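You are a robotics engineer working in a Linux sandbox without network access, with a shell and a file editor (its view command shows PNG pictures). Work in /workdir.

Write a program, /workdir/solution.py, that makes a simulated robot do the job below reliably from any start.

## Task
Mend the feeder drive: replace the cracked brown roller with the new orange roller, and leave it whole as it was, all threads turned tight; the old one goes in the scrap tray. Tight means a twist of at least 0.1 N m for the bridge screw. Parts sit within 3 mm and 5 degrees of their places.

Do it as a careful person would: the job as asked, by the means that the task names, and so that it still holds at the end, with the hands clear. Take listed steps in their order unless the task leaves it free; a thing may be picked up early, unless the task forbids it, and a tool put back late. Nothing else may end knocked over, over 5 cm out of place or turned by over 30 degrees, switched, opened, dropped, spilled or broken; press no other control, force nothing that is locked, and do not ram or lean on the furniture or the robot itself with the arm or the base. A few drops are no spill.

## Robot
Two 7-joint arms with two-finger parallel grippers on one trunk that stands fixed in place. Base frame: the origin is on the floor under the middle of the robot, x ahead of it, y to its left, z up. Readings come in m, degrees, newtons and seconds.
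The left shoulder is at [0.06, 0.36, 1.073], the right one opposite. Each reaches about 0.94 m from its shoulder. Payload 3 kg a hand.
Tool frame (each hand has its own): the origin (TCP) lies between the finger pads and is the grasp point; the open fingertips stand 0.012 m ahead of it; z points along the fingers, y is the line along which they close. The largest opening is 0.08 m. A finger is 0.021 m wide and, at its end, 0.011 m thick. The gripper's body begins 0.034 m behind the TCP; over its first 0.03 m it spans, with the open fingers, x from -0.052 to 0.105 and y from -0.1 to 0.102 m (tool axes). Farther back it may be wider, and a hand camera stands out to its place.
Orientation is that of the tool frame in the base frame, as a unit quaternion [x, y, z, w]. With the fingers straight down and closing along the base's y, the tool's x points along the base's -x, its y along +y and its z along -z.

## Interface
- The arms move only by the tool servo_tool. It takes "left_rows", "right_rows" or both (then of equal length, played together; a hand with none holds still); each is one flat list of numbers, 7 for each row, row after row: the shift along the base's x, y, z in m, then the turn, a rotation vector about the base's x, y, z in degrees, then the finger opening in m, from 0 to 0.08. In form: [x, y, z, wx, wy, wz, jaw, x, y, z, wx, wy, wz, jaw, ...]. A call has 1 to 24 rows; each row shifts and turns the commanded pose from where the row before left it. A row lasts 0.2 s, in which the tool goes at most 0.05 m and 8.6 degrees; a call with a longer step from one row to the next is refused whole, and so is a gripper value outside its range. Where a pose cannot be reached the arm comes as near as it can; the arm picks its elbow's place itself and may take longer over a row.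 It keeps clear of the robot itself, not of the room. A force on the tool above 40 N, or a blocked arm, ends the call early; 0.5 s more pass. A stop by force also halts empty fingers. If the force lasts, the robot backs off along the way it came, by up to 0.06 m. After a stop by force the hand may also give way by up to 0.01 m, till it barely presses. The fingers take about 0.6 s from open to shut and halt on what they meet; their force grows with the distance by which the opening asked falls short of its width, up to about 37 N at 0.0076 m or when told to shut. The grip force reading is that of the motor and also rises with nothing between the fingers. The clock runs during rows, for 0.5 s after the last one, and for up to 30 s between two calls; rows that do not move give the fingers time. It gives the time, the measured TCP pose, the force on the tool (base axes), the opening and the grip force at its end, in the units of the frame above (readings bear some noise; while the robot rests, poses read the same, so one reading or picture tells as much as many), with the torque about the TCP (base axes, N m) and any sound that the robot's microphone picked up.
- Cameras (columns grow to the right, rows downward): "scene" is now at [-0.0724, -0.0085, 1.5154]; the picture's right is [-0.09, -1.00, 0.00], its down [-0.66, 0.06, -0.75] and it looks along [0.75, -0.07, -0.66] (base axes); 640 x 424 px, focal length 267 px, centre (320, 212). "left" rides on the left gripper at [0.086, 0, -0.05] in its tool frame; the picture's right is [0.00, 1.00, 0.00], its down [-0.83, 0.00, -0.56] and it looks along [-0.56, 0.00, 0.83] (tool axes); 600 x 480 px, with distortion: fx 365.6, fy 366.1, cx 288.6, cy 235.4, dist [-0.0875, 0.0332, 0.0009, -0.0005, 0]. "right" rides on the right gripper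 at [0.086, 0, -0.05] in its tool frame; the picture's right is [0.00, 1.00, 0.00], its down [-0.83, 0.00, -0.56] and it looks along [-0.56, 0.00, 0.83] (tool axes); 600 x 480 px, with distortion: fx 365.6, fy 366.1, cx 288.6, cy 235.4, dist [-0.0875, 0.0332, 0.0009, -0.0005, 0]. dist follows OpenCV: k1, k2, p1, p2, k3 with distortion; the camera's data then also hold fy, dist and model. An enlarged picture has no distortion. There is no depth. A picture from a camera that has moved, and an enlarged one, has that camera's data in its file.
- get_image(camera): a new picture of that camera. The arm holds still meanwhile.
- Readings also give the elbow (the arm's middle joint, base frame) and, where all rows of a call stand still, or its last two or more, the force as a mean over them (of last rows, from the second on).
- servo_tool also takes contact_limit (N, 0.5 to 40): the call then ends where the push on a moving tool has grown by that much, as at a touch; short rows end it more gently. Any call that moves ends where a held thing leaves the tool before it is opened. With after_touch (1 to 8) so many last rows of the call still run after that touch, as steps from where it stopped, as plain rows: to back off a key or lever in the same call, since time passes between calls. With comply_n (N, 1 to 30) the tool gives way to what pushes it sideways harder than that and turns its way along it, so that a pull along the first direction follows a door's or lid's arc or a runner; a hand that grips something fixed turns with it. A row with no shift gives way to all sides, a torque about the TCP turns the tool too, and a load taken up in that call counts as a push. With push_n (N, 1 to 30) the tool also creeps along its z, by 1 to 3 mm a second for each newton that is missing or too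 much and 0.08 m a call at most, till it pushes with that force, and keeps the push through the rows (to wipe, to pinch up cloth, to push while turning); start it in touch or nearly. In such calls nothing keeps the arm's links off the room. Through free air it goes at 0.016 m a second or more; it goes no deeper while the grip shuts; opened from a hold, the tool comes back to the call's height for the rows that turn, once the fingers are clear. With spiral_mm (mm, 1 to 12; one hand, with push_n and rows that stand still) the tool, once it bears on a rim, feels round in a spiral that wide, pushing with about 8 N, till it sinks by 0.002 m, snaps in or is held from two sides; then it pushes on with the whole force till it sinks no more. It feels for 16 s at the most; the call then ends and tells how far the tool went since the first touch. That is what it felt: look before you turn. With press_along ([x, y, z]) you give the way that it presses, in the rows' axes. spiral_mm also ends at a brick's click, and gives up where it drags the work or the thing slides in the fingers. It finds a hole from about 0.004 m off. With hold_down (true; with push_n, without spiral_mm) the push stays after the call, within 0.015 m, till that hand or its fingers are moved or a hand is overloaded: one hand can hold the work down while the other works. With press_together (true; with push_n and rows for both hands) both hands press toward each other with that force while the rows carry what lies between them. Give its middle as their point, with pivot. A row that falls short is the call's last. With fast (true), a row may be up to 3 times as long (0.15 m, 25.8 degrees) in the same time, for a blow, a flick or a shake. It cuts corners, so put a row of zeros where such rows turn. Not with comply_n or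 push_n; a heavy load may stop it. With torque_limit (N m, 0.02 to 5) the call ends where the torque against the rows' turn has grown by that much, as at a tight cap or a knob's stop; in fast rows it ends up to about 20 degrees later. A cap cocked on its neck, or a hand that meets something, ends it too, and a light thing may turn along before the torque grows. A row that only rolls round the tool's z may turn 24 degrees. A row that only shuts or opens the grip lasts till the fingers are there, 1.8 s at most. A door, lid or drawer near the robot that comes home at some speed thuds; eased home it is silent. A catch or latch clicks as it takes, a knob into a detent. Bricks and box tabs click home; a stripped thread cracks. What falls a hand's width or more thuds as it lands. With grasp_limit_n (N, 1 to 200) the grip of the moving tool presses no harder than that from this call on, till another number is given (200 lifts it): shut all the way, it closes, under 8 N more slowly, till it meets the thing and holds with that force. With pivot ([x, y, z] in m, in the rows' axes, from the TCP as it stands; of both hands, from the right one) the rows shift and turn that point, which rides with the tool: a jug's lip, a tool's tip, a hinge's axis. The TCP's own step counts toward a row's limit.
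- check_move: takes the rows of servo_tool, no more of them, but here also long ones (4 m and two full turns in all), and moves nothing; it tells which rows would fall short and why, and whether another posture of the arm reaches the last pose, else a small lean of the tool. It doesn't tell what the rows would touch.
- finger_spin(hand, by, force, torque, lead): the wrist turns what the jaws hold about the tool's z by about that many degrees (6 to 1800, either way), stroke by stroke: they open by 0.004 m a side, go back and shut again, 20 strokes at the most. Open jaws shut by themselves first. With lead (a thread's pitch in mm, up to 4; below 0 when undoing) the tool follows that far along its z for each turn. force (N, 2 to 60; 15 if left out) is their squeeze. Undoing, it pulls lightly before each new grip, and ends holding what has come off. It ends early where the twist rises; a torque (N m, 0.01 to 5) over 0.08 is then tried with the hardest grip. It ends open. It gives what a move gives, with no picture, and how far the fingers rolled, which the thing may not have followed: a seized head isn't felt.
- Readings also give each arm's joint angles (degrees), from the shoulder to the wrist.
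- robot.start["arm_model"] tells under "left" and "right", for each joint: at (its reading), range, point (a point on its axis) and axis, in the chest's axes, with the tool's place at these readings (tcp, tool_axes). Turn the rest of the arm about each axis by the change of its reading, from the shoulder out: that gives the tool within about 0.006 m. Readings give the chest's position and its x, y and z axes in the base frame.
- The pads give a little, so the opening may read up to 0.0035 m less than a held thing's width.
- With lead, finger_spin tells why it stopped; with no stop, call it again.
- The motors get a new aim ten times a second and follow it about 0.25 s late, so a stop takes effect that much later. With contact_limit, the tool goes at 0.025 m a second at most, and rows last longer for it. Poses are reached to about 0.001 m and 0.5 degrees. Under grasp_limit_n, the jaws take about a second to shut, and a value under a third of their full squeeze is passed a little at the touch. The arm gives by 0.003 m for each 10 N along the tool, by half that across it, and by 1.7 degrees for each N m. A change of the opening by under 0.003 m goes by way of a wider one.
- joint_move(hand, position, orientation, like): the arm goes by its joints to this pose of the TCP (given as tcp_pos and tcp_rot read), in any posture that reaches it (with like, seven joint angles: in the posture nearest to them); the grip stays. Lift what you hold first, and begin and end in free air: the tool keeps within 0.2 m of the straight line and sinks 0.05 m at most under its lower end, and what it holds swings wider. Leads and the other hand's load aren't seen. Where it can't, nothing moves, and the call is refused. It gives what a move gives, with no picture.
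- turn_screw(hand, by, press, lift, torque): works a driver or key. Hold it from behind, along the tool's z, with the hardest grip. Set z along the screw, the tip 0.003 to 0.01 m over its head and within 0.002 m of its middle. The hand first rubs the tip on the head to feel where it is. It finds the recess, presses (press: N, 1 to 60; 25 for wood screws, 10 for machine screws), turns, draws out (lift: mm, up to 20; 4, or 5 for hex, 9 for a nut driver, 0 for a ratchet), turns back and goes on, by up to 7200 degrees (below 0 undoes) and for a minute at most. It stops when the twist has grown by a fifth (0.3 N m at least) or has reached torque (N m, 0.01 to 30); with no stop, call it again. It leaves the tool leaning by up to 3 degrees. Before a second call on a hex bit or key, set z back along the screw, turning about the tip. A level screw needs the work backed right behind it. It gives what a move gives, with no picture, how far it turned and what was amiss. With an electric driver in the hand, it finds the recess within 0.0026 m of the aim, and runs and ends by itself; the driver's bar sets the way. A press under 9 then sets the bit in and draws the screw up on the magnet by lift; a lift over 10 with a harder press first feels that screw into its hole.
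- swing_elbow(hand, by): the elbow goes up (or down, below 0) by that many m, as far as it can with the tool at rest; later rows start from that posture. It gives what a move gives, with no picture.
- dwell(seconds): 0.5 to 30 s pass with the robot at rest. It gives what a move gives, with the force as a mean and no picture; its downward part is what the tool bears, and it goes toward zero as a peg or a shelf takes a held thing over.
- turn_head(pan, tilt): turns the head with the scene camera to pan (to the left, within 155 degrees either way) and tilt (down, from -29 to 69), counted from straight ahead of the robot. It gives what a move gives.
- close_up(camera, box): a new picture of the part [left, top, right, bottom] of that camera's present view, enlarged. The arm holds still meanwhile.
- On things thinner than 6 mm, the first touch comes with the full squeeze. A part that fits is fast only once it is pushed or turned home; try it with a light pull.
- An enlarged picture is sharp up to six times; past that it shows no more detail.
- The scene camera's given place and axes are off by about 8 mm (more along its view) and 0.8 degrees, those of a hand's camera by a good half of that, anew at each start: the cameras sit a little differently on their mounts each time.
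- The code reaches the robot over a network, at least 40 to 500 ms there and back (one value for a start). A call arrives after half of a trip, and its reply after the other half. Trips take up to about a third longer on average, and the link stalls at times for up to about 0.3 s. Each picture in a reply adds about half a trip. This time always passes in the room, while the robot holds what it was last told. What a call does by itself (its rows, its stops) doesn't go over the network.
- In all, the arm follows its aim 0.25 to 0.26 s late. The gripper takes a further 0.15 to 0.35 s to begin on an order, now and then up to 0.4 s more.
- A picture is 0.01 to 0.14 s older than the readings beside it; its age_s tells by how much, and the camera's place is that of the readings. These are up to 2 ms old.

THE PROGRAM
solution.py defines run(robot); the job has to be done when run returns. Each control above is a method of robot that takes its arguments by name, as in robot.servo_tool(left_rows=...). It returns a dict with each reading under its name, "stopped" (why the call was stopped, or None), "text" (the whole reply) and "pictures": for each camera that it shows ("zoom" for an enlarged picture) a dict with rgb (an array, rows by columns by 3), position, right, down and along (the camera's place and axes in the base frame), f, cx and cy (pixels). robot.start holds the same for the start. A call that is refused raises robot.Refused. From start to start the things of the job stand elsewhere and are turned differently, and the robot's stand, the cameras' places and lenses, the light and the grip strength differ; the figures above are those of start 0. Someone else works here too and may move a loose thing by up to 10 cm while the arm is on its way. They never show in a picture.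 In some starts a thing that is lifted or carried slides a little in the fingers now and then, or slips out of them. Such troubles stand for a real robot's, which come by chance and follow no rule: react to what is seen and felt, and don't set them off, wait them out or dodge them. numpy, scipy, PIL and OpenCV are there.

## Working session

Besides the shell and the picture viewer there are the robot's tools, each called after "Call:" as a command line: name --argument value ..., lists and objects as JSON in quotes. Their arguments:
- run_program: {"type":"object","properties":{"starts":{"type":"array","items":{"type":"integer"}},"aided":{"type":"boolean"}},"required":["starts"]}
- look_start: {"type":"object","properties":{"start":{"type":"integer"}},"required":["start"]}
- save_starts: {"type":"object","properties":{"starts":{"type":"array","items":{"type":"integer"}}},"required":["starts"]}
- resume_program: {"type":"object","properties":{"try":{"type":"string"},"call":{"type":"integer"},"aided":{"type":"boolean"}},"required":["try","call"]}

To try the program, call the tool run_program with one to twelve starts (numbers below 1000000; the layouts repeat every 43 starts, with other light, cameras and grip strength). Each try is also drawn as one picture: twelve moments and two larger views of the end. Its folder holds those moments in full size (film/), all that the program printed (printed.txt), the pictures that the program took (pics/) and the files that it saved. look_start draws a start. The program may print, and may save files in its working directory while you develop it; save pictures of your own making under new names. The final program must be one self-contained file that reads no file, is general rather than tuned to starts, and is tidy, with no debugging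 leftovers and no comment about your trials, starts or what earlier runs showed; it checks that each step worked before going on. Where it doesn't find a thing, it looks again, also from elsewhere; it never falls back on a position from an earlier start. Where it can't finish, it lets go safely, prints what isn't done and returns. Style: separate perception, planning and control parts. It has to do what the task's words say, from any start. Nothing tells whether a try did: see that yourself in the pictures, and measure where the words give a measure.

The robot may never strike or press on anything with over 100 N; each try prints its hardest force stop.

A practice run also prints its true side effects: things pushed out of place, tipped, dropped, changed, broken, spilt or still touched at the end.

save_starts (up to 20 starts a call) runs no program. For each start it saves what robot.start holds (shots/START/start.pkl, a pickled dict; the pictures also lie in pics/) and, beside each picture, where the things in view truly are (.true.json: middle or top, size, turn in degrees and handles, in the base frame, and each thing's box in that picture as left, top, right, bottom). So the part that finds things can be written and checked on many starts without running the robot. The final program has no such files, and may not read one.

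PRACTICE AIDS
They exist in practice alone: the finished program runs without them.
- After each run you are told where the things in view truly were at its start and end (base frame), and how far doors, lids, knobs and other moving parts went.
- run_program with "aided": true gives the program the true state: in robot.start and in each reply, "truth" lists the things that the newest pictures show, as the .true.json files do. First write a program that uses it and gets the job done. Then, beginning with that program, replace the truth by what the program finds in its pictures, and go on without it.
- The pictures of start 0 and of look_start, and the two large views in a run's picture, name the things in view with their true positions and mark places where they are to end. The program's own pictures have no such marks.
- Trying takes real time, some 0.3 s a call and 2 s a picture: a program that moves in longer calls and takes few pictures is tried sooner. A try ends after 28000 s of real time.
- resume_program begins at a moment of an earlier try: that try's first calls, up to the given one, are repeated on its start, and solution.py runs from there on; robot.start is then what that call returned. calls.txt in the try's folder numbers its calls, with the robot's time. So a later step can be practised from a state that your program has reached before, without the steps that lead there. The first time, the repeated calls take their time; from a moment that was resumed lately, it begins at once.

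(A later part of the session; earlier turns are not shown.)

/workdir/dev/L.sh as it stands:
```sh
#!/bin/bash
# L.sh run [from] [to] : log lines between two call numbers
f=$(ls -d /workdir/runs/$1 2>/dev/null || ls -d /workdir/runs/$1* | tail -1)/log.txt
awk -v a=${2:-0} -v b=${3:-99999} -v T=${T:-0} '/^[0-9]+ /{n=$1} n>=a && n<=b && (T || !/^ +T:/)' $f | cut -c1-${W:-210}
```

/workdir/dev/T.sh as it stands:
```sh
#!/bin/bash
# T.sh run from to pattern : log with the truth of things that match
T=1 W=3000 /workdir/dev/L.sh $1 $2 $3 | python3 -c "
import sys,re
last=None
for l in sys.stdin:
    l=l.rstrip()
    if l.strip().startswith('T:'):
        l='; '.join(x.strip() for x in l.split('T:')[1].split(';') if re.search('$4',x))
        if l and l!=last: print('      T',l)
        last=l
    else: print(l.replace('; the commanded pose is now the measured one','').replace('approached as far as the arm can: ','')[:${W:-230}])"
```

```bash
cd /workdir; dev/T.sh 061_start19 60 170 'screwb|basef' | grep -v 'locate screw None' | grep -v 'recover.withdraw' | cut -c1-170 | head -150
```

```text
60 r take_out.take_off.grip t140 [ 678.1 -138.8  804.3] y6/0.2 F [0.2, 0.2, 0.1] Mz 0.01 g 0.0093 j10,40,11
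61 r take_out.take_off.feel t142 [ 677.3 -139.7  808.4] y6/0.2 F [-0.3, -0.2, -0.2] Mz -0.01 g 0.0093 j10,40,11
62 r take_out.take_off.feel t143 [ 677.9 -140.4  817.6] y6/0.2 F [-0.4, 0.8, 0.0] Mz -0.02 g 0.0093 j10,39,11
63 r take_off.lay_down.travel t146 [ 669.  -196.4  812.1] y6/0.1 F [-0.1, 0.8, -0.1] Mz 0.0 g 0.0156 j5,36,10
64 r lay_down.travel.grip t147 [ 669.2 -196.5  812.1] y6/0.2 F [0.2, -0.1, 0.7] Mz -0.01 g 0.0 j5,36,10
!!! dropped screw 64
!!! Trying to take out the first screw: the screw slipped (emulated)
68 r find.leads.travel t155 [ 639.6 -196.3  935.7] y-0/0.3 F [-0.4, 0.6, 0.1] Mz 0.01 g 0.0795 j4,19,12
69 close_up right find.leads.screws_near
      T basef [672, -70, 767] -84.0/0; screwb [665, 0, 789] -84.0/0; screwb [679, -139, 793] -68.0/0
70 close_up right find.leads.screws_near
71 close_up right find.leads.screws_near
72 close_up right find.leads.screws_near
      locate screw (array([ 677.3, -139.7,  793.2]), 'y5/0 q0.68')
73 close_up right find.leads.screws_near
      locate screw (array([ 677.3, -139.6,  793.2]), 'y-18/0 q0.71')
74 close_up right find.leads.screws_near
75 close_up right find.leads.screws_near
76 r find.close_in.travel t188 [ 680.4 -141.2  853.2] y30/0.3 F [0.2, 0.3, 0.3] Mz 0.03 g 0.0287 j6,36,15
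77 close_up right find.close_in.measure
      fit fit_part [ 684.4 -134.2  786. ] y3.1/0.0 q0.32 d [  7.1   5.5 -11.3]
      fit fit_part [ 693.9 -127.1  771.3] y12.4/0.0 q0.61 d [  9.9   6.5 -14.7]
      locate screw (array([ 679. , -138.7,  795.6]), 'y-81/68 q0.49')
78 r find.close_in.travel t195 [ 676.6 -139.3  857.5] y9/32.2 F [0.9, -0.4, 0.0] Mz 0.01 g 0.0287 j33,32,-16
79 close_up right find.close_in.measure
      fit fit_part [ 678.  -139.5  794.6] y-4.7/0.5 q0.28 d [ 2.8 -0.2 -2.5]
      fit fit_part [ 686.6 -138.   789.9] y-4.2/1.1 q0.48 d [ 8.4  2.2 -4.8]
80 r find.close_in.travel t206 [ 677.2 -138.8  857.8] y189/24.1 F [0.4, 0.6, -0.1] Mz 0.01 g 0.0287 j-10,35,28
81 r find.close_in.travel t207 [ 677.  -137.6  856.3] y189/24.1 F [0.1, 0.3, 0.7] Mz -0.02 g 0.0287 j-10,35,28
82 close_up right find.close_in.measure
      fit fit_part [ 673.9 -142.2  801.2] y-3.2/0.1 q0.46 d [-1.3 -2.9  4.1]
      fit fit_part [ 673.  -141.9  799.2] y-3.4/1.0 q0.44 d [-1.   0.2 -2. ]
      locate screw (array([ 679.1, -139.9,  793.2]), 'y-1/0 q0.87')
83 r find.close_in.travel t218 [ 679.5 -138.5  856.4] y21/5.5 F [0.5, -0.3, 0.0] Mz 0.0 g 0.0287 j8,33,12
84 r find.close_in.travel t220 [ 679.8 -138.4  853.7] y-30/0.2 F [0.5, -0.2, 0.2] Mz -0.03 g 0.0287 j17,35,3
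85 close_up right find.close_in.measure
      fit fit_part [ 686.7 -144.5  786.8] y2.2/0.0 q0.31 d [  7.6  -4.6 -10.5]
      fit fit_part [ 690.6 -146.9  780.4] y2.4/0.0 q0.47 d [ 3.8 -2.6 -6.3]
      locate screw (array([ 675.3, -139.3,  797.2]), 'y2/0 q0.38')
86 r find.close_in.travel t227 [ 676.  -138.4  857.7] y-0/0.0 F [0.7, -0.1, -0.1] Mz 0.0 g 0.0287 j12,34,9
87 close_up right find.close_in.measure
      fit fit_part [ 683.7 -140.9  791.5] y1.3/0.0 q0.41 d [ 8.3 -1.6 -9.8]
      fit fit_part [ 684.7 -140.2  787. ] y1.5/0.0 q0.26 d [ 1.   0.6 -4.5]
      locate screw (array([ 702.7, -140. ,  762.2]), 'y-0/0 q0.39')
88 r find.close_in.travel t234 [ 677.9 -137.   854.6] y30/0.1 F [-0.6, 0.2, 0.6] Mz -0.02 g 0.0287 j7,35,14
89 close_up right find.close_in.measure
      fit fit_part [ 677.4 -140.9  797.3] y3.0/0.0 q0.65 d [ 0.2 -1.2  0. ]
      fit fit_part [ 677.6 -140.8  797.1] y-2.3/0.0 q0.64 d [ 0.1  0.1 -0.2]
90 r take_off.pick_up.travel t237 [ 678.4 -139.2  829.1] y30/0.1 F [-0.5, -0.4, 0.2] Mz 0.0 g 0.0287 j8,38,13
91 r take_off.pick_up.feel t239 [ 679.3 -139.3  804. ] y30/0.1 F [-0.5, 0.6, -1.1] Mz -0.02 g 0.0287 j8,41,12
92 r take_off.pick_up.grip t241 [ 679.3 -139.4  804.1] y30/0.1 F [0.3, 0.2, -0.5] Mz 0.01 g 0.0094 j8,41,12
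93 r take_off.pick_up.feel t242 [ 679.  -139.4  804. ] y30/0.1 F [-0.4, -0.3, 0.9] Mz 0.02 g 0.0094 j8,41,12 stopped in row 2 (right hand): touch
!!! Trying to take out the first screw: the screw doesn't lift
97 r find.close_in.travel t251 [ 675.4 -141.8  854.1] y-30/0.4 F [-0.1, -0.3, 0.3] Mz -0.05 g 0.0291 j17,34,2
98 close_up right find.close_in.measure
      T basef [672, -70, 767] -85.0/0; screwb [665, 0, 789] -84.0/0; screwb [678, -140, 793] -70.0/0
      fit fit_part [ 682.8 -140.8  794.4] y-1.0/0.0 q0.39 d [ 5.3  0.  -2.9]
      fit fit_part [ 684.8 -141.5  790.7] y-3.3/0.0 q0.28 d [ 2.  -0.6 -3.7]
      locate screw (array([ 698.4, -151.7,  760.5]), 'y-44/69 q0.47')
99 r find.close_in.travel t261 [ 699.4 -157.8  819.8] y136/0.2 F [-0.6, 0.1, -0.9] Mz 0.01 g 0.0291 j-8,45,29
100 r find.close_in.travel t263 [ 699.4 -157.7  820.1] y136/0.2 F [0.1, 0.3, 0.5] Mz -0.02 g 0.0291 j-8,45,29
101 close_up right find.close_in.measure
      fit fit_part [ 692.1 -156.9  762.3] y6.3/0.1 q0.06 d [-3.6 -2.4  0.3]
      fit fit_part [ 690.3 -154.6  763. ] y13.8/0.2 q0.03 d [-1.5  2.5  0.6]
102 r find.close_in.travel t271 [ 700.5 -156.7  818. ] y-29/0.2 F [0.1, 0.1, 0.4] Mz 0.0 g 0.0291 j18,41,-0
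103 r find.close_in.travel t273 [ 700.5 -156.7  818. ] y-29/0.2 F [-0.1, 0.5, -0.2] Mz 0.02 g 0.0291 j18,41,-0
104 close_up right find.close_in.measure
      fit fit_part [ 698.7 -153.1  766.9] y8.1/0.6 q0.30 d [3.  1.4 4.8]
      fit fit_part [ 699.7 -152.6  769.4] y0.6/1.4 q0.29 d [1.1 0.4 2.5]
      locate screw (array([ 678.8, -141. ,  793.2]), 'y-5/0 q0.78')
105 r find.close_in.travel t281 [ 677.4 -138.   852. ] y-30/0.2 F [-1.1, 0.5, 0.0] Mz -0.03 g 0.0291 j20,34,-0
106 close_up right find.close_in.measure
      fit fit_part [ 683.6 -143.2  793.3] y-3.8/0.0 q0.32 d [ 4.9 -2.2 -4. ]
      fit fit_part [ 692.9 -147.9  782.9] y-6.0/0.0 q0.40 d [  9.5  -4.1 -10.3]
      locate screw (array([ 712.6, -155. ,  760.5]), 'y-94/70 q0.47')
107 r find.close_in.travel t288 [ 711.2 -154.4  819.7] y-19/8.0 F [0.5, 0.0, -0.3] Mz 0.02 g 0.0291 j20,40,-2
108 close_up right find.close_in.measure
      fit fit_part [ 712.1 -151.5  761. ] y9.6/2.3 q0.36 d [ 3.4  3.2 -0.9]
      fit fit_part [ 715.  -152.4  757.8] y15.6/1.6 q0.46 d [ 2.6 -1.3 -3.3]
      locate screw (array([ 679.8, -141.9,  793.2]), 'y-2/0 q0.77')
109 r find.leads.travel t298 [ 646.3 -139.3  936.8] y-0/0.3 F [-0.5, 0.2, 0.0] Mz 0.0 g 0.0796 j16,22,5
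110 close_up right find.leads.screws_near
111 close_up right find.leads.screws_near
112 close_up right find.leads.screws_near
113 close_up right find.leads.screws_near
114 close_up right find.leads.screws_near
      locate screw (array([ 677.7, -141.4,  793.2]), 'y-3/0 q0.72')
115 close_up right find.leads.screws_near
116 close_up right find.leads.screws_near
117 r find.close_in.travel t323 [ 676.5 -139.7  853.7] y-15/0.3 F [-0.8, -0.6, 0.1] Mz -0.02 g 0.0286 j18,34,2
118 close_up right find.close_in.measure
      fit fit_part [ 685.2 -142.4  791.6] y2.5/0.0 q0.41 d [ 7.4 -1.  -5.7]
      fit fit_part [ 688.7 -143.1  784.1] y4.1/0.0 q0.32 d [ 3.5 -0.8 -7.5]
      locate screw (array([ 704.4, -146.3,  762.2]), 'y-0/0 q0.44')
119 r find.close_in.travel t329 [ 709.6 -146.8  824.3] y-15/0.3 F [-0.3, -0.8, 0.2] Mz -0.01 g 0.0286 j17,42,1
120 close_up right find.close_in.measure
      fit fit_part [ 701.7 -144.   765.5] y-0.2/0.0 q0.32 d [-2.8  2.3 -0.8]
      fit fit_part [ 702.2 -144.   764.9] y-0.7/0.0 q0.31 d [ 0.5 -0.1 -0.6]
      locate screw (array([ 679.4, -141.2,  793.2]), 'y-0/0 q0.59')
121 r find.close_in.travel t338 [ 678.  -140.3  854. ] y-30/0.1 F [-0.6, 0.0, 0.7] Mz 0.0 g 0.0286 j21,34,-1
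122 close_up right find.close_in.measure
      fit fit_part [ 681.3 -140.7  796.6] y-1.0/0.0 q0.43 d [ 1.9  0.5 -0.7]
      fit fit_part [ 685.2 -142.7  789.7] y-3.1/0.0 q0.34 d [ 3.9 -1.9 -7. ]
      locate screw (array([ 708. , -150.9,  760.4]), 'y-97/71 q0.50')
123 r find.close_in.travel t348 [ 701.3 -148.9  853.5] y131/29.6 F [0.6, 0.2, -0.1] Mz -0.01 g 0.0286 j16,35,5
124 r find.close_in.travel t350 [ 703.1 -150.6  822. ] y143/32.1 F [0.1, -0.6, -0.8] Mz 0.01 g 0.0286 j17,39,4
125 close_up right find.close_in.measure
      fit fit_part [ 704.2 -150.4  761.8] y0.0/0.0 q0.00 d [0. 0. 0.]
      fit fit_part [ 704.2 -150.4  761.8] y0.0/0.0 q0.00 d [0. 0. 0.]
126 r find.close_in.travel t362 [ 707.1 -152.   822.5] y-16/9.0 F [0.2, 0.6, -0.5] Mz 0.01 g 0.0286 j21,39,-3
127 r find.close_in.travel t363 [ 705.  -149.9  819.4] y-22/7.7 F [0.7, 0.2, -0.2] Mz 0.01 g 0.0286 j22,40,-3
128 close_up right find.close_in.measure
      fit fit_part [ 711.4 -152.9  757.3] y-0.4/0.5 q0.29 d [ 7.2 -2.4 -4.4]
      fit fit_part [ 712.1 -153.   756.4] y-0.0/1.6 q0.34 d [ 0.7 -0.2 -0.9]
      locate screw (array([ 680.5, -142. ,  793.2]), 'y-3/0 q0.73')
129 r find.leads.travel t376 [ 675.3 -168.3  934.6] y90/0.1 F [0.6, 0.1, -0.5] Mz -0.06 g 0.0799 j1,26,18
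130 close_up right find.leads.screws_near
131 close_up right find.leads.screws_near
132 close_up right find.leads.screws_near
      locate screw (array([ 680.3, -141.8,  793.2]), 'y-1/0 q0.79')
133 close_up right find.leads.screws_near
134 close_up right find.leads.screws_near
      locate screw (array([ 636.2, -134.7,  781.9]), 'y-84/79 q0.52')
135 close_up right find.leads.screws_near
136 close_up right find.leads.screws_near
      locate screw (array([ 643.4, -167.8,  781.9]), 'y-85/80 q0.49')
137 r find.close_in.travel t406 [ 678.4 -140.4  855.3] y-15/0.3 F [-0.1, 0.2, 0.1] Mz 0.0 g 0.0293 j18,34,2
138 close_up right find.close_in.measure
      fit fit_part [ 686.1 -141.5  787.4] y-9.1/0.0 q0.27 d [ 5.8  0.2 -9.9]
      fit fit_part [ 688.8 -142.4  787.7] y-6.9/0.0 q0.35 d [ 2.8 -0.5  0.3]
139 r find.close_in.travel t415 [ 679.4 -141.9  853.7] y75/0.1 F [-0.6, -0.1, -0.5] Mz 0.03 g 0.0293 j3,36,18
140 close_up right find.close_in.measure
      fit fit_part [ 680.7 -140.6  798.5] y-0.9/0.0 q0.71 d [0.4 1.2 1.2]
      fit fit_part [ 680.7 -140.6  798.4] y-1.0/0.0 q0.70 d [ 0.   0.  -0.1]
141 r take_off.pick_up.travel t420 [ 677.3 -137.5  827.9] y-30/0.1 F [0.4, 1.0, 0.5] Mz 0.01 g 0.0293 j21,37,-2
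142 r take_off.pick_up.feel t422 [ 678.8 -136.9  804.4] y-30/0.1 F [0.2, 0.4, 1.8] Mz -0.02 g 0.0293 j20,40,-0
143 r take_off.pick_up.grip t424 [ 677.9 -138.   804.9] y-30/0.4 F [-3.2, -2.0, 1.7] Mz 0.01 g 0.0096 j20,40,-0 stopped in row 1 (right hand): the force on the tool passe
144 r take_off.pick_up.feel t425 [ 678.4 -137.5  804.7] y-30/0.3 F [-0.5, -3.6, 1.1] Mz -0.01 g 0.0096 j20,40,-0 stopped in row 2 (right hand): touch
!!! Trying to take out the first screw: the screw doesn't lift
148 r find.close_in.travel t435 [ 681.9 -138.6  853.3] y75/0.0 F [1.0, -0.6, 0.3] Mz 0.0 g 0.0284 j2,37,19
149 close_up right find.close_in.measure
      T basef [673, -69, 767] -84.0/0; screwb [665, 1, 789] -84.0/0; screwb [680, -139, 793] -72.0/0
      fit fit_part [ 678.8 -138.8  797.9] y0.9/0.0 q0.69 d [-2.1  0.9  0.6]
      fit fit_part [ 678.8 -138.8  797.9] y1.9/0.0 q0.70 d [ 0.  0. -0.]
150 r take_off.pick_up.travel t438 [ 679.1 -138.3  828.3] y75/0.2 F [-0.2, 0.0, 0.2] Mz 0.01 g 0.0284 j3,39,18
151 r take_off.pick_up.feel t440 [ 678.8 -139.3  803.9] y75/0.0 F [-0.1, -0.2, 0.9] Mz 0.0 g 0.0287 j4,42,17
152 r take_off.pick_up.grip t442 [ 679.  -139.3  804.1] y75/0.0 F [1.3, -0.7, -0.1] Mz -0.04 g 0.0095 j4,42,17
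153 r take_off.pick_up.feel t444 [ 678.4 -139.5  804.1] y75/0.0 F [-0.9, -1.0, 0.2] Mz -0.01 g 0.0095 j4,42,17 stopped in row 2 (right hand): touch
!!! Trying to take out the first screw: the screw doesn't lift
157 r find.close_in.travel t452 [ 679.5 -137.7  854.8] y120/0.3 F [0.0, 0.3, 0.3] Mz -0.01 g 0.0295 j-4,39,27
```

```bash
cd /workdir; grep -n '^def \|^class \|^    def ' src/3_perception.py; sed -n '/^def fit_part/,/^def lookalikes/p' src/3_perception.py
```

```text
5:class View:
8:    def __init__(self, picture, frame=None):
18:    def mask_fingers(self, tool, gap):
26:    def project(self, points):
35:    def ray(self, pixel):
40:    def meet(self, pixel, z):
45:    def sees(self, points, border=8):
51:    def sample(self, pixels, image=None):
56:    def features(self):
77:def line(start, end, count=9):
81:def clues_for(thing):
109:def search(view, clues, area, yaws=(0,), step=0.003, doubted=()):
119:    def mean_at(feature, points, yaw):
142:def around(frame, span):
146:def spot(view, thing, area=AREA, doubted=()):
160:def segments(starts, ends, tint, spacing):
169:def loop(corners, tint, spacing=0.004):
174:def spacing_in(view, frame):
178:def outline(view, frame, points, tint):
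183:def averted(view, frame, edges, margin=0):
189:def drive_edges(view, frame, closed):
201:def part_edges(view, frame, pieces):
217:def pad_edges(gap):
225:def crosswise(directions):
229:def in_picture(view, frame, edges):
236:def contrast(steps, edges):
240:def best_shift(view, frame, edges, freedom):
253:def trace(view, frame, edges, reach):
266:def fit(view, guess, edges, freedom):
293:def best_fit(view, guesses, edges, freedom, least):
305:def fit_drive(view, guess, closed, tilt=0.1):
310:def anchored_edges(view, pieces, anchor, local):
316:def fit_part(view, pieces, anchor, local, freedom):
323:def fit_resting(view, part, guess, span):
334:def supports(part, point):
343:def colour_spot(part, place):
349:def colour_met(view, part, place):
357:def locate(view, part, point, drive):
381:def lookalikes(view, part, middle, span):
405:def agree(part, first, second):
412:def confirm(view, part, place):
418:def fit_held(view, part, tool, held):
428:def find_cap(view, near):
442:def tip_pixel(view, guess):
458:def fit_pads(view, tool, gap):
464:def find_drive(view, guess, closed, tilt=0.1):
472:def holds_roller(view, tray):
484:def silhouettes(view, places):
492:def clutter(view, places):
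def fit_part(view, pieces, anchor, local, freedom):
    """Fits a part that is free to shift along and to turn about the axes of an anchor."""
    for _ in range(2):
        anchor, share = fit(view, anchor, anchored_edges(view, pieces, anchor, local), freedom)
    return anchor @ local, share


def fit_resting(view, part, guess, span):
    """Fits a part that rests about as guessed, within a span. One that rests firmly keeps its tilt and its height."""
    anchor, tilt = pose(apply(guess, part.waist)), part.wobble
    local = inv(anchor) @ guess
    if is_flat(guess):
        local, tilt = pose(rotation=align(guess[:3, 2], (0, 0, np.sign(guess[2, 2])))) @ local, 1e-3
    found, share = fit_part(view, part.pieces, anchor, local, (span, span, 0.003, tilt, tilt, 3 if part.oblong else 8))
    ray, rise = apply(found, part.waist) - view.frame[:3, 3], part.lowest(guess) - part.lowest(found)
    return pose(ray * rise / ray[2]) @ found if tilt <= 1 else found, share - 20 * abs(rise)


def supports(part, point):
    """The heights at which a part may rest with its middle at a point of the drive's frame."""
    inside = min(0.11 - abs(point[0]), 0.055 - abs(point[1]))
    rules = [(0, inside < 0.012 or part.oblong), (PLATE_TOP, inside > -0.012), (0.037, inside > 0), (BRIDGE_TOP, inside > 0.02)]
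    if part.seat is not None:
        rules.append((part.seat[2, 3], norm(point[:2] - part.seat[:2, 3]) < 0.01))
    return [height for height, holds in rules if holds]


def colour_spot(part, place):
    """The point at which a part shows its colour. The bridge does so on whichever face of its knob is up."""
    corners = apply(place, part.corners if part in SCREWS else part.pieces[-1].corners)
    return np.r_[corners.mean(axis=0)[:2], corners[:, 2].max() if part is BRIDGE else corners[:, 2].mean()]


def colour_met(view, part, place):
    """From 0 to 1, how far the picture has a part's colour where it should."""
    if not part.colour:
        return 0.28
    pixels = view.project(circle(0.004 if part is BRIDGE else 0.6 * part.radius, colour_spot(part, place), 12))
    return np.clip(view.sample(pixels[None], view.features[part.colour]).mean(), 0, 1)


def locate(view, part, point, drive):
    """The pose of a part that shows at a point, whatever it rests on and in whichever way, or None."""
    camera, freedom = view.frame[:3, 3], np.array([0.8, 0.8, 0, 0, 0, 0]) * part.radius
    best, best_score = None, 0.57
    for level, (pitch, roll) in product((0, PLATE_TOP, 0.019, 0.037, 0.047, BRIDGE_TOP), part.rests):
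        guesses = []
        for yaw in range(0, 360, 4 if part.oblong else 12 if roll % 180 else 360):
            local = pose(rotation=turn("xyz", (roll, pitch, yaw)))
            local = pose(-colour_spot(part, local)) @ local
            height = BENCH + level - part.lowest(local)
            anchor = pose(camera + (point - camera) * (height - camera[2]) / (point[2] - camera[2]))
            if level in supports(part, (inv(drive) @ anchor)[:3, 3]):
                edges = anchored_edges(view, part.pieces, anchor, local)
                shift, step = best_shift(view, anchor, edges[::len(edges) // 100 + 1], freedom)
                guess = anchor @ twist(shift * freedom) @ local
                guesses.append((step * (0.4 + colour_met(view, part, guess)), guess))
        for _, guess in sorted(guesses, key=lambda guess: guess[0])[-4:]:
            found, share = fit_resting(view, part, guess, part.radius / 3)
            score = share + part.poise * is_flat(found) + 0.4 * colour_met(view, part, found)
            if score > best_score:
                best, best_score = found, score
    return best


def lookalikes(view, part, middle, span):
```

```bash
cd /workdir; dev/T.sh 061_start16 74 185 'screwb|basef' | grep -v 'locate screw None' | grep -v 'recover.withdraw' | grep -v 'fit fit_part' | grep -v '^[0-9]* close_up' | cut -c1-150 | head -90
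```

```text
74 r take_out.take_off.feel t145 [ 662.6 -116.2  807.3] y-25/0.4 F [0.0, 0.4, 0.3] Mz -0.04 g 0.0095 j14,39,8
75 r take_out.take_off.feel t146 [ 664.2 -116.3  815.3] y-25/0.4 F [-0.5, 0.1, -0.1] Mz 0.02 g 0.0095 j14,38,9
76 r take_off.lay_down.travel t148 [ 683.7 -167.3  808.4] y-25/0.3 F [-1.1, 0.2, -0.2] Mz -0.01 g 0.0152 j10,39,8
77 r lay_down.travel.grip t150 [ 683.8 -169.2  809.2] y-25/0.3 F [0.0, -0.4, -0.1] Mz 0.0 g 0.0004 j10,39,8
!!! dropped screw 77
!!! Trying to take out the first screw: the screw slipped (emulated)
81 r find.leads.travel t157 [ 653.  -168.   935.9] y-0/0.3 F [0.0, -0.1, 0.6] Mz 0.0 g 0.0797 j4,22,16
      T basef [694, -53, 767] -115.0/0; screwb [724, 10, 789] -115.0/0; screwb [665, -115, 793] -64.0/39
      locate screw (array([ 671.5, -112.7,  781.5]), 'y132/73 q0.44')
89 r find.close_in.travel t191 [ 672.1 -109.3  844.1] y42/32.0 F [-0.1, 0.0, -0.6] Mz -0.01 g 0.0287 j16,59,16
91 r find.close_in.travel t202 [ 673.4 -109.2  843.3] y192/32.2 F [-1.4, -0.1, 0.2] Mz -0.02 g 0.0287 j-1,68,43
92 r find.close_in.travel t203 [ 673.4 -109.2  843.4] y192/32.2 F [-0.4, 0.4, 0.0] Mz 0.01 g 0.0287 j-1,68,43
94 r find.leads.travel t211 [ 682.9 -197.9  934.4] y90/0.2 F [-0.3, 0.1, 0.2] Mz -0.04 g 0.0797 j-16,29,34
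102 r find.leads.travel t240 [ 666.3 -143.4  935.1] y-60/0.4 F [-1.0, 0.3, -0.2] Mz 0.0 g 0.0797 j10,25,10
      locate screw (array([694.5, -74.1, 762.2]), 'y3/180 q0.44')
110 r find.close_in.travel t272 [693.  -71.8 830.7] y60/31.8 F [-0.6, 0.6, -0.5] Mz 0.01 g 0.0292 j-14,48,37
111 r find.close_in.travel t273 [693.1 -71.  831.4] y60/31.7 F [-0.2, 0.2, -0.4] Mz -0.01 g 0.0292 j-14,48,37
113 r find.close_in.travel t284 [693.7 -72.5 831.9] y-60/32.0 F [0.4, 0.6, 0.5] Mz 0.01 g 0.0292 j3,50,19
114 r find.close_in.travel t285 [693.6 -72.4 832. ] y-60/32.1 F [0.7, 0.1, -0.9] Mz 0.02 g 0.0292 j3,50,19
116 r find.leads.travel t295 [ 707.2 -138.2  934.9] y85/12.0 F [1.0, -0.2, 0.0] Mz -0.02 g 0.0795 j-14,40,38
117 r find.leads.travel t299 [ 713.2 -174.8  935.2] y170/0.3 F [0.3, 0.4, -0.4] Mz 0.01 g 0.0795 j-23,42,48
      locate screw (array([ 666.4, -110.1,  795.7]), 'y22/66 q0.53')
125 r find.close_in.travel t329 [ 681.6 -128.4  934.7] y-2/17.6 F [1.0, 0.6, -0.3] Mz 0.0 g 0.0288 j-6,32,27
126 r find.close_in.travel t333 [ 668.2 -110.6  857.4] y-68/24.0 F [0.2, -0.4, -0.2] Mz 0.01 g 0.0288 j1,38,19
128 r find.close_in.travel t342 [ 669.1 -111.5  857.9] y112/24.0 F [0.3, 0.1, -0.2] Mz -0.01 g 0.0288 j-27,52,52
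129 r find.close_in.travel t344 [ 669.1 -111.5  858. ] y112/24.0 F [-0.1, -0.1, -0.6] Mz -0.01 g 0.0288 j-27,52,52
      locate screw (array([632.4, -51.3, 744.4]), 'y164/71 q0.51')
131 r find.close_in.travel t352 [629.2 -42.8 803.2] y-30/0.3 F [0.1, 0.3, 0.6] Mz -0.01 g 0.0288 j19,40,11
132 r find.close_in.travel t353 [628.5 -43.9 802.4] y-30/0.1 F [-0.1, 0.6, -0.4] Mz 0.0 g 0.0288 j19,40,11
134 r find.leads.travel t358 [ 653.9 -168.  1010.5] y0/0.3 F [0.4, -0.4, 0.3] Mz 0.01 g 0.0796 j3,17,16
142 r find.leads.travel t391 [ 683.6 -198.4 1009. ] y90/0.3 F [-0.4, -0.4, -0.4] Mz -0.01 g 0.0796 j-12,22,30
      locate screw (array([663.7, -93.3, 760.5]), 'y147/73 q0.52')
      locate screw (array([ 625. , -103.3,  760.7]), 'y-116/66 q0.51')
      locate screw (array([654.6, -14.4, 744.7]), 'y-116/66 q0.51')
150 r find.close_in.travel t423 [664.  -93.1 819.5] y57/0.1 F [0.5, -0.5, 0.6] Mz 0.01 g 0.0288 j6,41,20
152 r find.close_in.travel t431 [667.6 -94.1 817.8] y102/0.4 F [-0.5, 0.1, 0.7] Mz -0.02 g 0.0288 j-2,44,28
154 r find.close_in.travel t443 [ 623.  -101.2  822.2] y-11/24.2 F [0.5, 0.0, -0.8] Mz -0.01 g 0.0288 j40,32,-18
156 r find.close_in.travel t450 [ 622.6 -101.5  822.3] y169/23.9 F [0.3, 0.1, -0.3] Mz 0.02 g 0.0288 j10,32,13
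157 r find.close_in.travel t451 [ 622.5 -101.4  822.3] y169/23.9 F [0.3, 0.3, 0.1] Mz 0.0 g 0.0288 j10,32,13
159 r take_off.pick_up.travel t458 [ 618.6 -100.1  822.5] y-10/32.1 F [-0.2, -0.4, -1.5] Mz -0.01 g 0.0288 j47,34,-26
160 r take_off.pick_up.travel t459 [ 619.2 -102.5  797.8] y-10/32.1 F [0.1, 0.8, 0.3] Mz -0.02 g 0.0288 j49,38,-29
161 r take_off.pick_up.feel t461 [ 619.2 -100.4  772.9] y-10/32.1 F [-0.9, 0.4, 1.8] Mz 0.04 g 0.029 j53,43,-33
162 r take_off.pick_up.grip t462 [ 619.1 -100.6  772.8] y-10/32.2 F [-0.2, 0.0, 0.2] Mz 0.02 g 0.0 j53,43,-33
!!! Trying to take out the first screw: the fingers missed the screw
166 r find.close_in.travel t472 [ 617.5 -103.5  822.2] y169/24.0 F [-0.2, 0.1, -0.2] Mz -0.01 g 0.0293 j12,31,10
167 r find.close_in.travel t473 [ 618.  -104.7  822.1] y169/23.9 F [-0.5, -0.6, 0.6] Mz 0.01 g 0.0293 j12,31,10
169 r take_off.pick_up.travel t475 [ 617.8 -103.5  794.8] y169/23.9 F [-0.2, -0.5, 0.3] Mz 0.02 g 0.0293 j14,35,8
170 r take_off.pick_up.feel t478 [ 619.  -101.9  771.9] y169/23.9 F [0.6, 0.1, 2.8] Mz 0.03 g 0.0293 j16,38,6
171 r take_off.pick_up.grip t479 [ 618.9 -102.   771.9] y169/23.9 F [-0.6, -1.9, 4.0] Mz -0.01 g 0.0 j16,38,6
!!! Trying to take out the first screw: the fingers missed the screw
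175 r find.close_in.travel t486 [ 617.  -100.4  820. ] y154/32.4 F [-0.5, 0.5, 0.5] Mz -0.01 g 0.029 j22,31,4
177 r take_off.pick_up.travel t488 [ 616.1 -102.4  796.1] y155/32.2 F [-0.1, 0.8, -0.6] Mz 0.0 g 0.029 j23,34,3
178 r take_off.pick_up.feel t490 [ 616.6 -101.7  771.5] y155/32.2 F [-0.6, -0.4, 0.4] Mz 0.0 g 0.029 j24,38,2 stopped in row 7 (right hand): touch
179 r take_off.pick_up.grip t491 [ 616.6 -101.7  771.5] y155/32.2 F [-0.7, 0.1, -0.5] Mz -0.01 g 0.0001 j24,38,2
!!! Trying to take out the first screw: the fingers missed the screw
183 r find.close_in.travel t501 [ 615.8 -102.8  823.3] y-25/31.9 F [0.3, -0.2, -0.9] Mz -0.01 g 0.0291 j40,31,-15
184 r find.close_in.travel t502 [ 615.3 -102.8  823.6] y-25/31.9 F [0.0, 0.0, 0.3] Mz 0.05 g 0.0291 j40,31,-15
```

```bash
cd /workdir; dev/T.sh 061_start19 157 168 'screwb|basef' | grep -v 'fit fit_part' | cut -c1-190; cat dev/e2.py; cat dev/debug.py | head -80; sed -n '/^def lookalikes/,/^def find_cap/p' src/3_perception.py
```

```text
157 r find.close_in.travel t452 [ 679.5 -137.7  854.8] y120/0.3 F [0.0, 0.3, 0.3] Mz -0.01 g 0.0295 j-4,39,27
158 close_up right find.close_in.measure
      T basef [672, -69, 767] -84.0/0; screwb [665, 1, 789] -84.0/0; screwb [679, -139, 793] -72.0/0
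159 r take_off.pick_up.travel t455 [ 680.4 -138.5  829.4] y120/0.3 F [-0.6, 0.1, 0.3] Mz 0.0 g 0.0295 j-4,41,26
160 r take_off.pick_up.feel t457 [ 678.7 -139.4  804.5] y120/0.2 F [-0.1, 0.3, 0.4] Mz -0.01 g 0.0295 j-3,44,25
161 r take_off.pick_up.grip t459 [ 678.9 -139.3  804.6] y120/0.2 F [0.2, 0.3, 2.9] Mz 0.0 g 0.0094 j-3,44,24
162 r take_off.pick_up.feel t460 [ 678.6 -139.4  804.6] y120/0.3 F [1.3, 0.2, -5.9] Mz -0.01 g 0.0094 j-3,44,25
163 r take_off.pick_up.move t461 [ 677.5 -137.5  812.4] y120/0.4 F [-0.2, 3.6, -10.7] Mz -0.06 g 0.0095 j-3,43,25
164 r take_off.lay_down.travel t464 [ 672.4 -182.3  803.5] y120/0.3 F [-1.3, -0.3, -4.6] Mz -0.08 g 0.0094 j-7,41,24 stopped in row 9 (right hand): the force on the tool passed its limit at 
!!! Trying to take out the first screw: the right hand was stopped on its way
165 l recover.withdraw.grip t465 [ 452.8  452.5 1079.2] y0/0.0 F [-1.0, 0.6, 0.4] Mz 0.01 g 0.0802 j-5,-26,-8
166 r recover.withdraw t468 [ 673.2 -180.9  850.5] y120/0.3 F [0.3, 2.3, -11.7] Mz -0.1 g 0.0093 j-9,36,27
167 r withdraw.lay_down.travel t470 [ 673.9 -188.8  803.2] y120/0.4 F [-1.8, 0.6, -5.5] Mz 0.06 g 0.0094 j-8,41,24 stopped in row 8 (right hand): the force on the tool passed its limit at 40
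!!! Trying to take out the first screw: the right hand was stopped on its way
168 l recover.withdraw.grip t472 [ 452.8  452.5 1079.2] y0/0.0 F [0.1, 0.4, 0.6] Mz 0.03 g 0.0802 j-5,-26,-8

# emulated drops inside the whole job
import zlib
_drop = {'left': None, 'plan': {}}
_play = Hand.play
def play(self, rows, **o):
    name = self.load and self.load.name
    if name is None: _drop['left'] = None
    elif _drop['left'] is None and _drop['plan'].get(name):
        _drop['left'] = _drop['plan'][name].pop(0) or 9
    if name and _drop['left'] is not None and not o.keys() & {'push_n', 'contact_limit'}:
        rows = [np.array(r) for r in rows]
        for k, r in enumerate(rows):
            _drop['left'] -= norm(r[:3])
            if _drop['left'] < 0:
                rows = rows[:k + 4]
                for q in rows[max(0, k - 1):]: q[6] = self.gap + 0.006
                _drop['left'] = None; lost = self.load; self.load = None
                _play(self, rows); self.grip(0)
                print('dropped', lost.name, _state['n'])
                raise Setback('the %s slipped (emulated)' % lost.name)
    return _play(self, rows, **o)
Hand.play = play
_steps = Job.steps
def steps(self):
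    rng = np.random.default_rng(zlib.crc32(self.robot.start['pictures']['scene']['rgb'].tobytes()) + SEED)
    _drop['plan'] = PLAN(lambda a, b: rng.uniform(a, b))
    return KEEP(self, _steps(self))
Job.steps = steps


# ---- development only
import pickle, sys, traceback
np.set_printoptions(precision=4, suppress=True, linewidth=170)
_LOG = open('log.txt', 'w')
_print = print
def log(*a):
    _LOG.write(' '.join(str(x) for x in a) + '\n'); _LOG.flush()
def print(*a):
    log('!!!', *a); _print(*a)
def _who():
    return '.'.join([f.name for f in traceback.extract_stack()[:-2] if (f.name in vars(Job) and f.name not in ('run','attempt')) or f.name in ('travel','feel','grip','roll','move')][-3:])
_state = {'n': 0, 'truth': {}, 'job': None}
def _truth(r):
    for t in r.get('truth') or []:
        if 'centre' in t: _state['truth'].setdefault(t['name'], []); 
    return '; '.join('%s %s %s/%s' % (t['name'].split()[-1][:6] + t['name'][0], np.round(np.array(t['centre']) * 1e3).astype(int).tolist(), t.get('yaw'), t.get('tilt')) for t in r.get('truth') or [] if 'centre' in t and not any(k in t['name'] for k in ('leaflet', 'sprocket', 'radio')))
class _Spy:
    def __init__(s, robot): s._r = robot; s.start = robot.start; s.Refused = robot.Refused
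    def __getattr__(s, name):
        def call(**k):
            r = getattr(s._r, name)(**k); _state['n'] += 1
            side = 'left' if 'left_rows' in k or k.get('camera') == 'left' else 'right'
            extra = [l for l in r['text'].split('\n') if not l.startswith(('left_', 'right_', 'chest', 'head', 't:', 'left joints', 'right joints', 'truth', 'stops so far', 'picture'))]
            if name == 'servo_tool':
                M = pose(r[side + '_tcp_pos'], Rotation.from_quat(r[side + '_tcp_rot']).as_matrix())
                log(_state['n'], side[0], _who(), 't%.0f' % r['t'], np.round(M[:3, 3] * 1e3, 1), 'y%.0f/%.1f' % (hand_yaw(side, M), lean_of(M)), 'F', r[side + '_wrist_force'], 'Mz', r[side + '_moment'][2], 'g', r[side + '_finger_gap'], 'j%.0f,%.0f,%.0f' % tuple(r[side + '_joint angles'][:3]), ' | '.join(extra).replace("; the commanded pose now lies on the row's line, as far along as the tool got", '').replace('the force on the tool changed by as much as was asked', 'touch'))
                if 'push_n' in k or 'torque_limit' in k: log('      T:', _truth(r))
            else:
                log(_state['n'], name, k.get('camera'), _who()); log('      T:', _truth(r))
                j = _state['job']
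                if j and k.get('camera') in ('left', 'right'):
                    h = getattr(j, side); _state.setdefault('meta', {})[_state['n']] = dict(aim=h.aim.copy(), mount=h.mount.copy(), gap=h.gap, measured=h.measured, who=_who(), held=h.held, load=h.load and h.load.name, places={t.name + ('2' if t is SCREWS[1] else ''): f for t, f in j.places.items()}, stack=[p.name for p in j.stack], truth=r.get('truth'))
                    pickle.dump(_state['meta'], open('meta.pkl', 'wb'))
            return r
        return call
_fit, _search = fit, search
def fit(view, guess, edges, freedom):
    T, q = _fit(view, guess, edges, freedom)
    if not _quiet and sys._getframe(1).f_code.co_name not in ('fit_pads', '<listcomp>') and sys._getframe(2).f_code.co_name != 'fit_pads': log('      fit', sys._getframe(2 if sys._getframe(1).f_code.co_name == 'best_fit' else 1).f_code.co_name, np.round(T[:3, 3] * 1e3, 1), 'y%.1f/%.1f q%.2f' % (yaw_of(T), tilt_of(T), q), 'd', np.round((inv(guess) @ T)[:3, 3] * 1e3, 1))
    return T, q
_register = Hand.register
def register(self, picture):
    _register(self, picture); log('      mount', self.side, np.round(self.mount[:3, 3] * 1e3, 1), np.round(Rotation.from_matrix(self.mount[:3, :3]).as_euler('xyz', degrees=True), 2))
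Hand.register = register
_locate = locate
def locate(view, part, *a):
    global _quiet
    _quiet = True; T = _locate(view, part, *a); _quiet = False
    log('      locate', part.name, None if T is None else (np.round(apply(T, (0, 0, part.height / 2)) * 1e3, 1), 'y%.0f/%.0f q%.2f' % (yaw_of(T), tilt_of(T), _fit(view, T, part_edges(view, T, part.pieces), (.002, .002, 1e-5, 1e-5, 1e-5, 1e-5))[1]))); return T
_quiet = False
def search(view, clues, *a, **k):
    T, q = _search(view, clues, *a, **k); log('      search', clues[0][0], np.round(T[:3, 3] * 1e3), 'y%.0f q%.2f' % (yaw_of(T), q)); return T, q
_THINGS = {t.name: t for t in globals().values() if isinstance(t, Thing)}
class _P(pickle.Pickler):
    def persistent_id(s, o): return o.name if isinstance(o, Thing) else '#robot' if isinstance(o, _Spy) else None
class _U(pickle.Unpickler):
    def persistent_load(s, k): return _state['robot'] if k == '#robot' else _THINGS[k]
    def find_class(s, m, n): return globals()[n] if n in ('Job', 'Hand', 'Layout', 'View') else super().find_class(m, n)
_attempt = Job.attempt
def attempt(self, name, step):
    log('=====', _state['n'], name); return _attempt(self, name, step)
Job.attempt = attempt
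def run(robot):
    _state['robot'] = robot = _Spy(robot); _state['job'] = job = Job(robot); job.run()
_free = Layout.free_spot
def free_spot(self, *a, **k):
    np.save('clutter.npy', self.clutter); return _free(self, *a, **k)
Layout.free_spot = free_spot
def lookalikes(view, part, middle, span):
    """The points round one at which the outline of a small part shows, in any of its rests, the plainest first."""
    down, right = np.gradient(cv2.GaussianBlur(view.image.mean(axis=2), (0, 0), 0.8))
    across = [np.abs(right * np.cos(angle) + down * np.sin(angle)) for angle in np.linspace(0, np.pi, 12, False, dtype=np.float32)]
    steps = [cv2.dilate(np.clip(across[i] - 2 * across[i - 6], 0, 4) * view.clear, np.ones((3, 3))) for i in range(12)]
    steps = np.pad([step - cv2.blur(step, (15, 15)) for step in steps], ((0, 0), (250, 250), (250, 250)))
    cells = middle + grid(*[np.arange(-span, span + 0.001, 0.03)] * 2, 0)
    poses = [pose(rotation=turn("xyz", (roll, pitch, yaw))) for pitch, roll in part.rests for yaw in range(0, 360, 30 if roll % 180 else 360)]
    matches, points = [], []
    for cell, local in product(cells[view.sees(cells, -30)], poses):
        frame = pose(cell - colour_spot(part, local)) @ local
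        reach = min(100, int(0.02 * view.focal[0] / norm(cell - view.frame[:3, 3])))
        pixels, normals = in_picture(view, frame, part_edges(view, frame, part.pieces))
        ways = np.rint(np.arctan2(normals[:, 1], normals[:, 0]) * 12 / np.pi).astype(int) % 12
        score = np.mean([steps[way, row:row + 2 * reach, column:column + 2 * reach]
                         for way, (column, row) in zip(ways, (pixels + 250 - reach).astype(int))], axis=0)
        pixel = view.project(cell) + np.unravel_index(score.argmax(), score.shape)[::-1] - reach
        matches.append((score.max(), view.meet(pixel, cell[2])))
    for _, point in sorted(matches, key=lambda match: -match[0]):
        if all(norm(point - other) > 0.008 for other in points):
            points.append(point)
    return points


def agree(part, first, second):
    """Whether two poses of a part are alike, as far as its looks tell."""
    axes = np.abs(np.sum(first[:3, :3] * second[:3, :3], axis=0))
    apart = norm(apply(first, part.waist) - apply(second, part.waist))
    return apart < 0.005 and axes[2] > 0.96 and (axes[0] > 0.996 or not part.oblong)


def confirm(view, part, place):
    """A part's pose if it is plainly where it's thought to be, else None."""
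    found, share = fit_resting(view, part, place, 0.006)
    return found if share > 0.42 and agree(part, found, place) else None


def fit_held(view, part, tool, held):
    """A held part's pose in the tool's frame: as before, unless it has plainly slid or tipped. None if it doesn't show."""
    pieces, tilt = (part.pieces[1:], 1e-3) if part is BRIDGE else (part.pieces, 5)
    found, share = fit_part(view, pieces, tool, held, (1e-5, 3e-4, 0.008, 1e-3, tilt, 1e-3))
    found = inv(tool) @ found
    if share < 0.25:
        return None
    return found if abs(found[2, 3] - held[2, 3]) > 0.003 or lean_of(found) > 8 else held


def find_cap(view, near):
```

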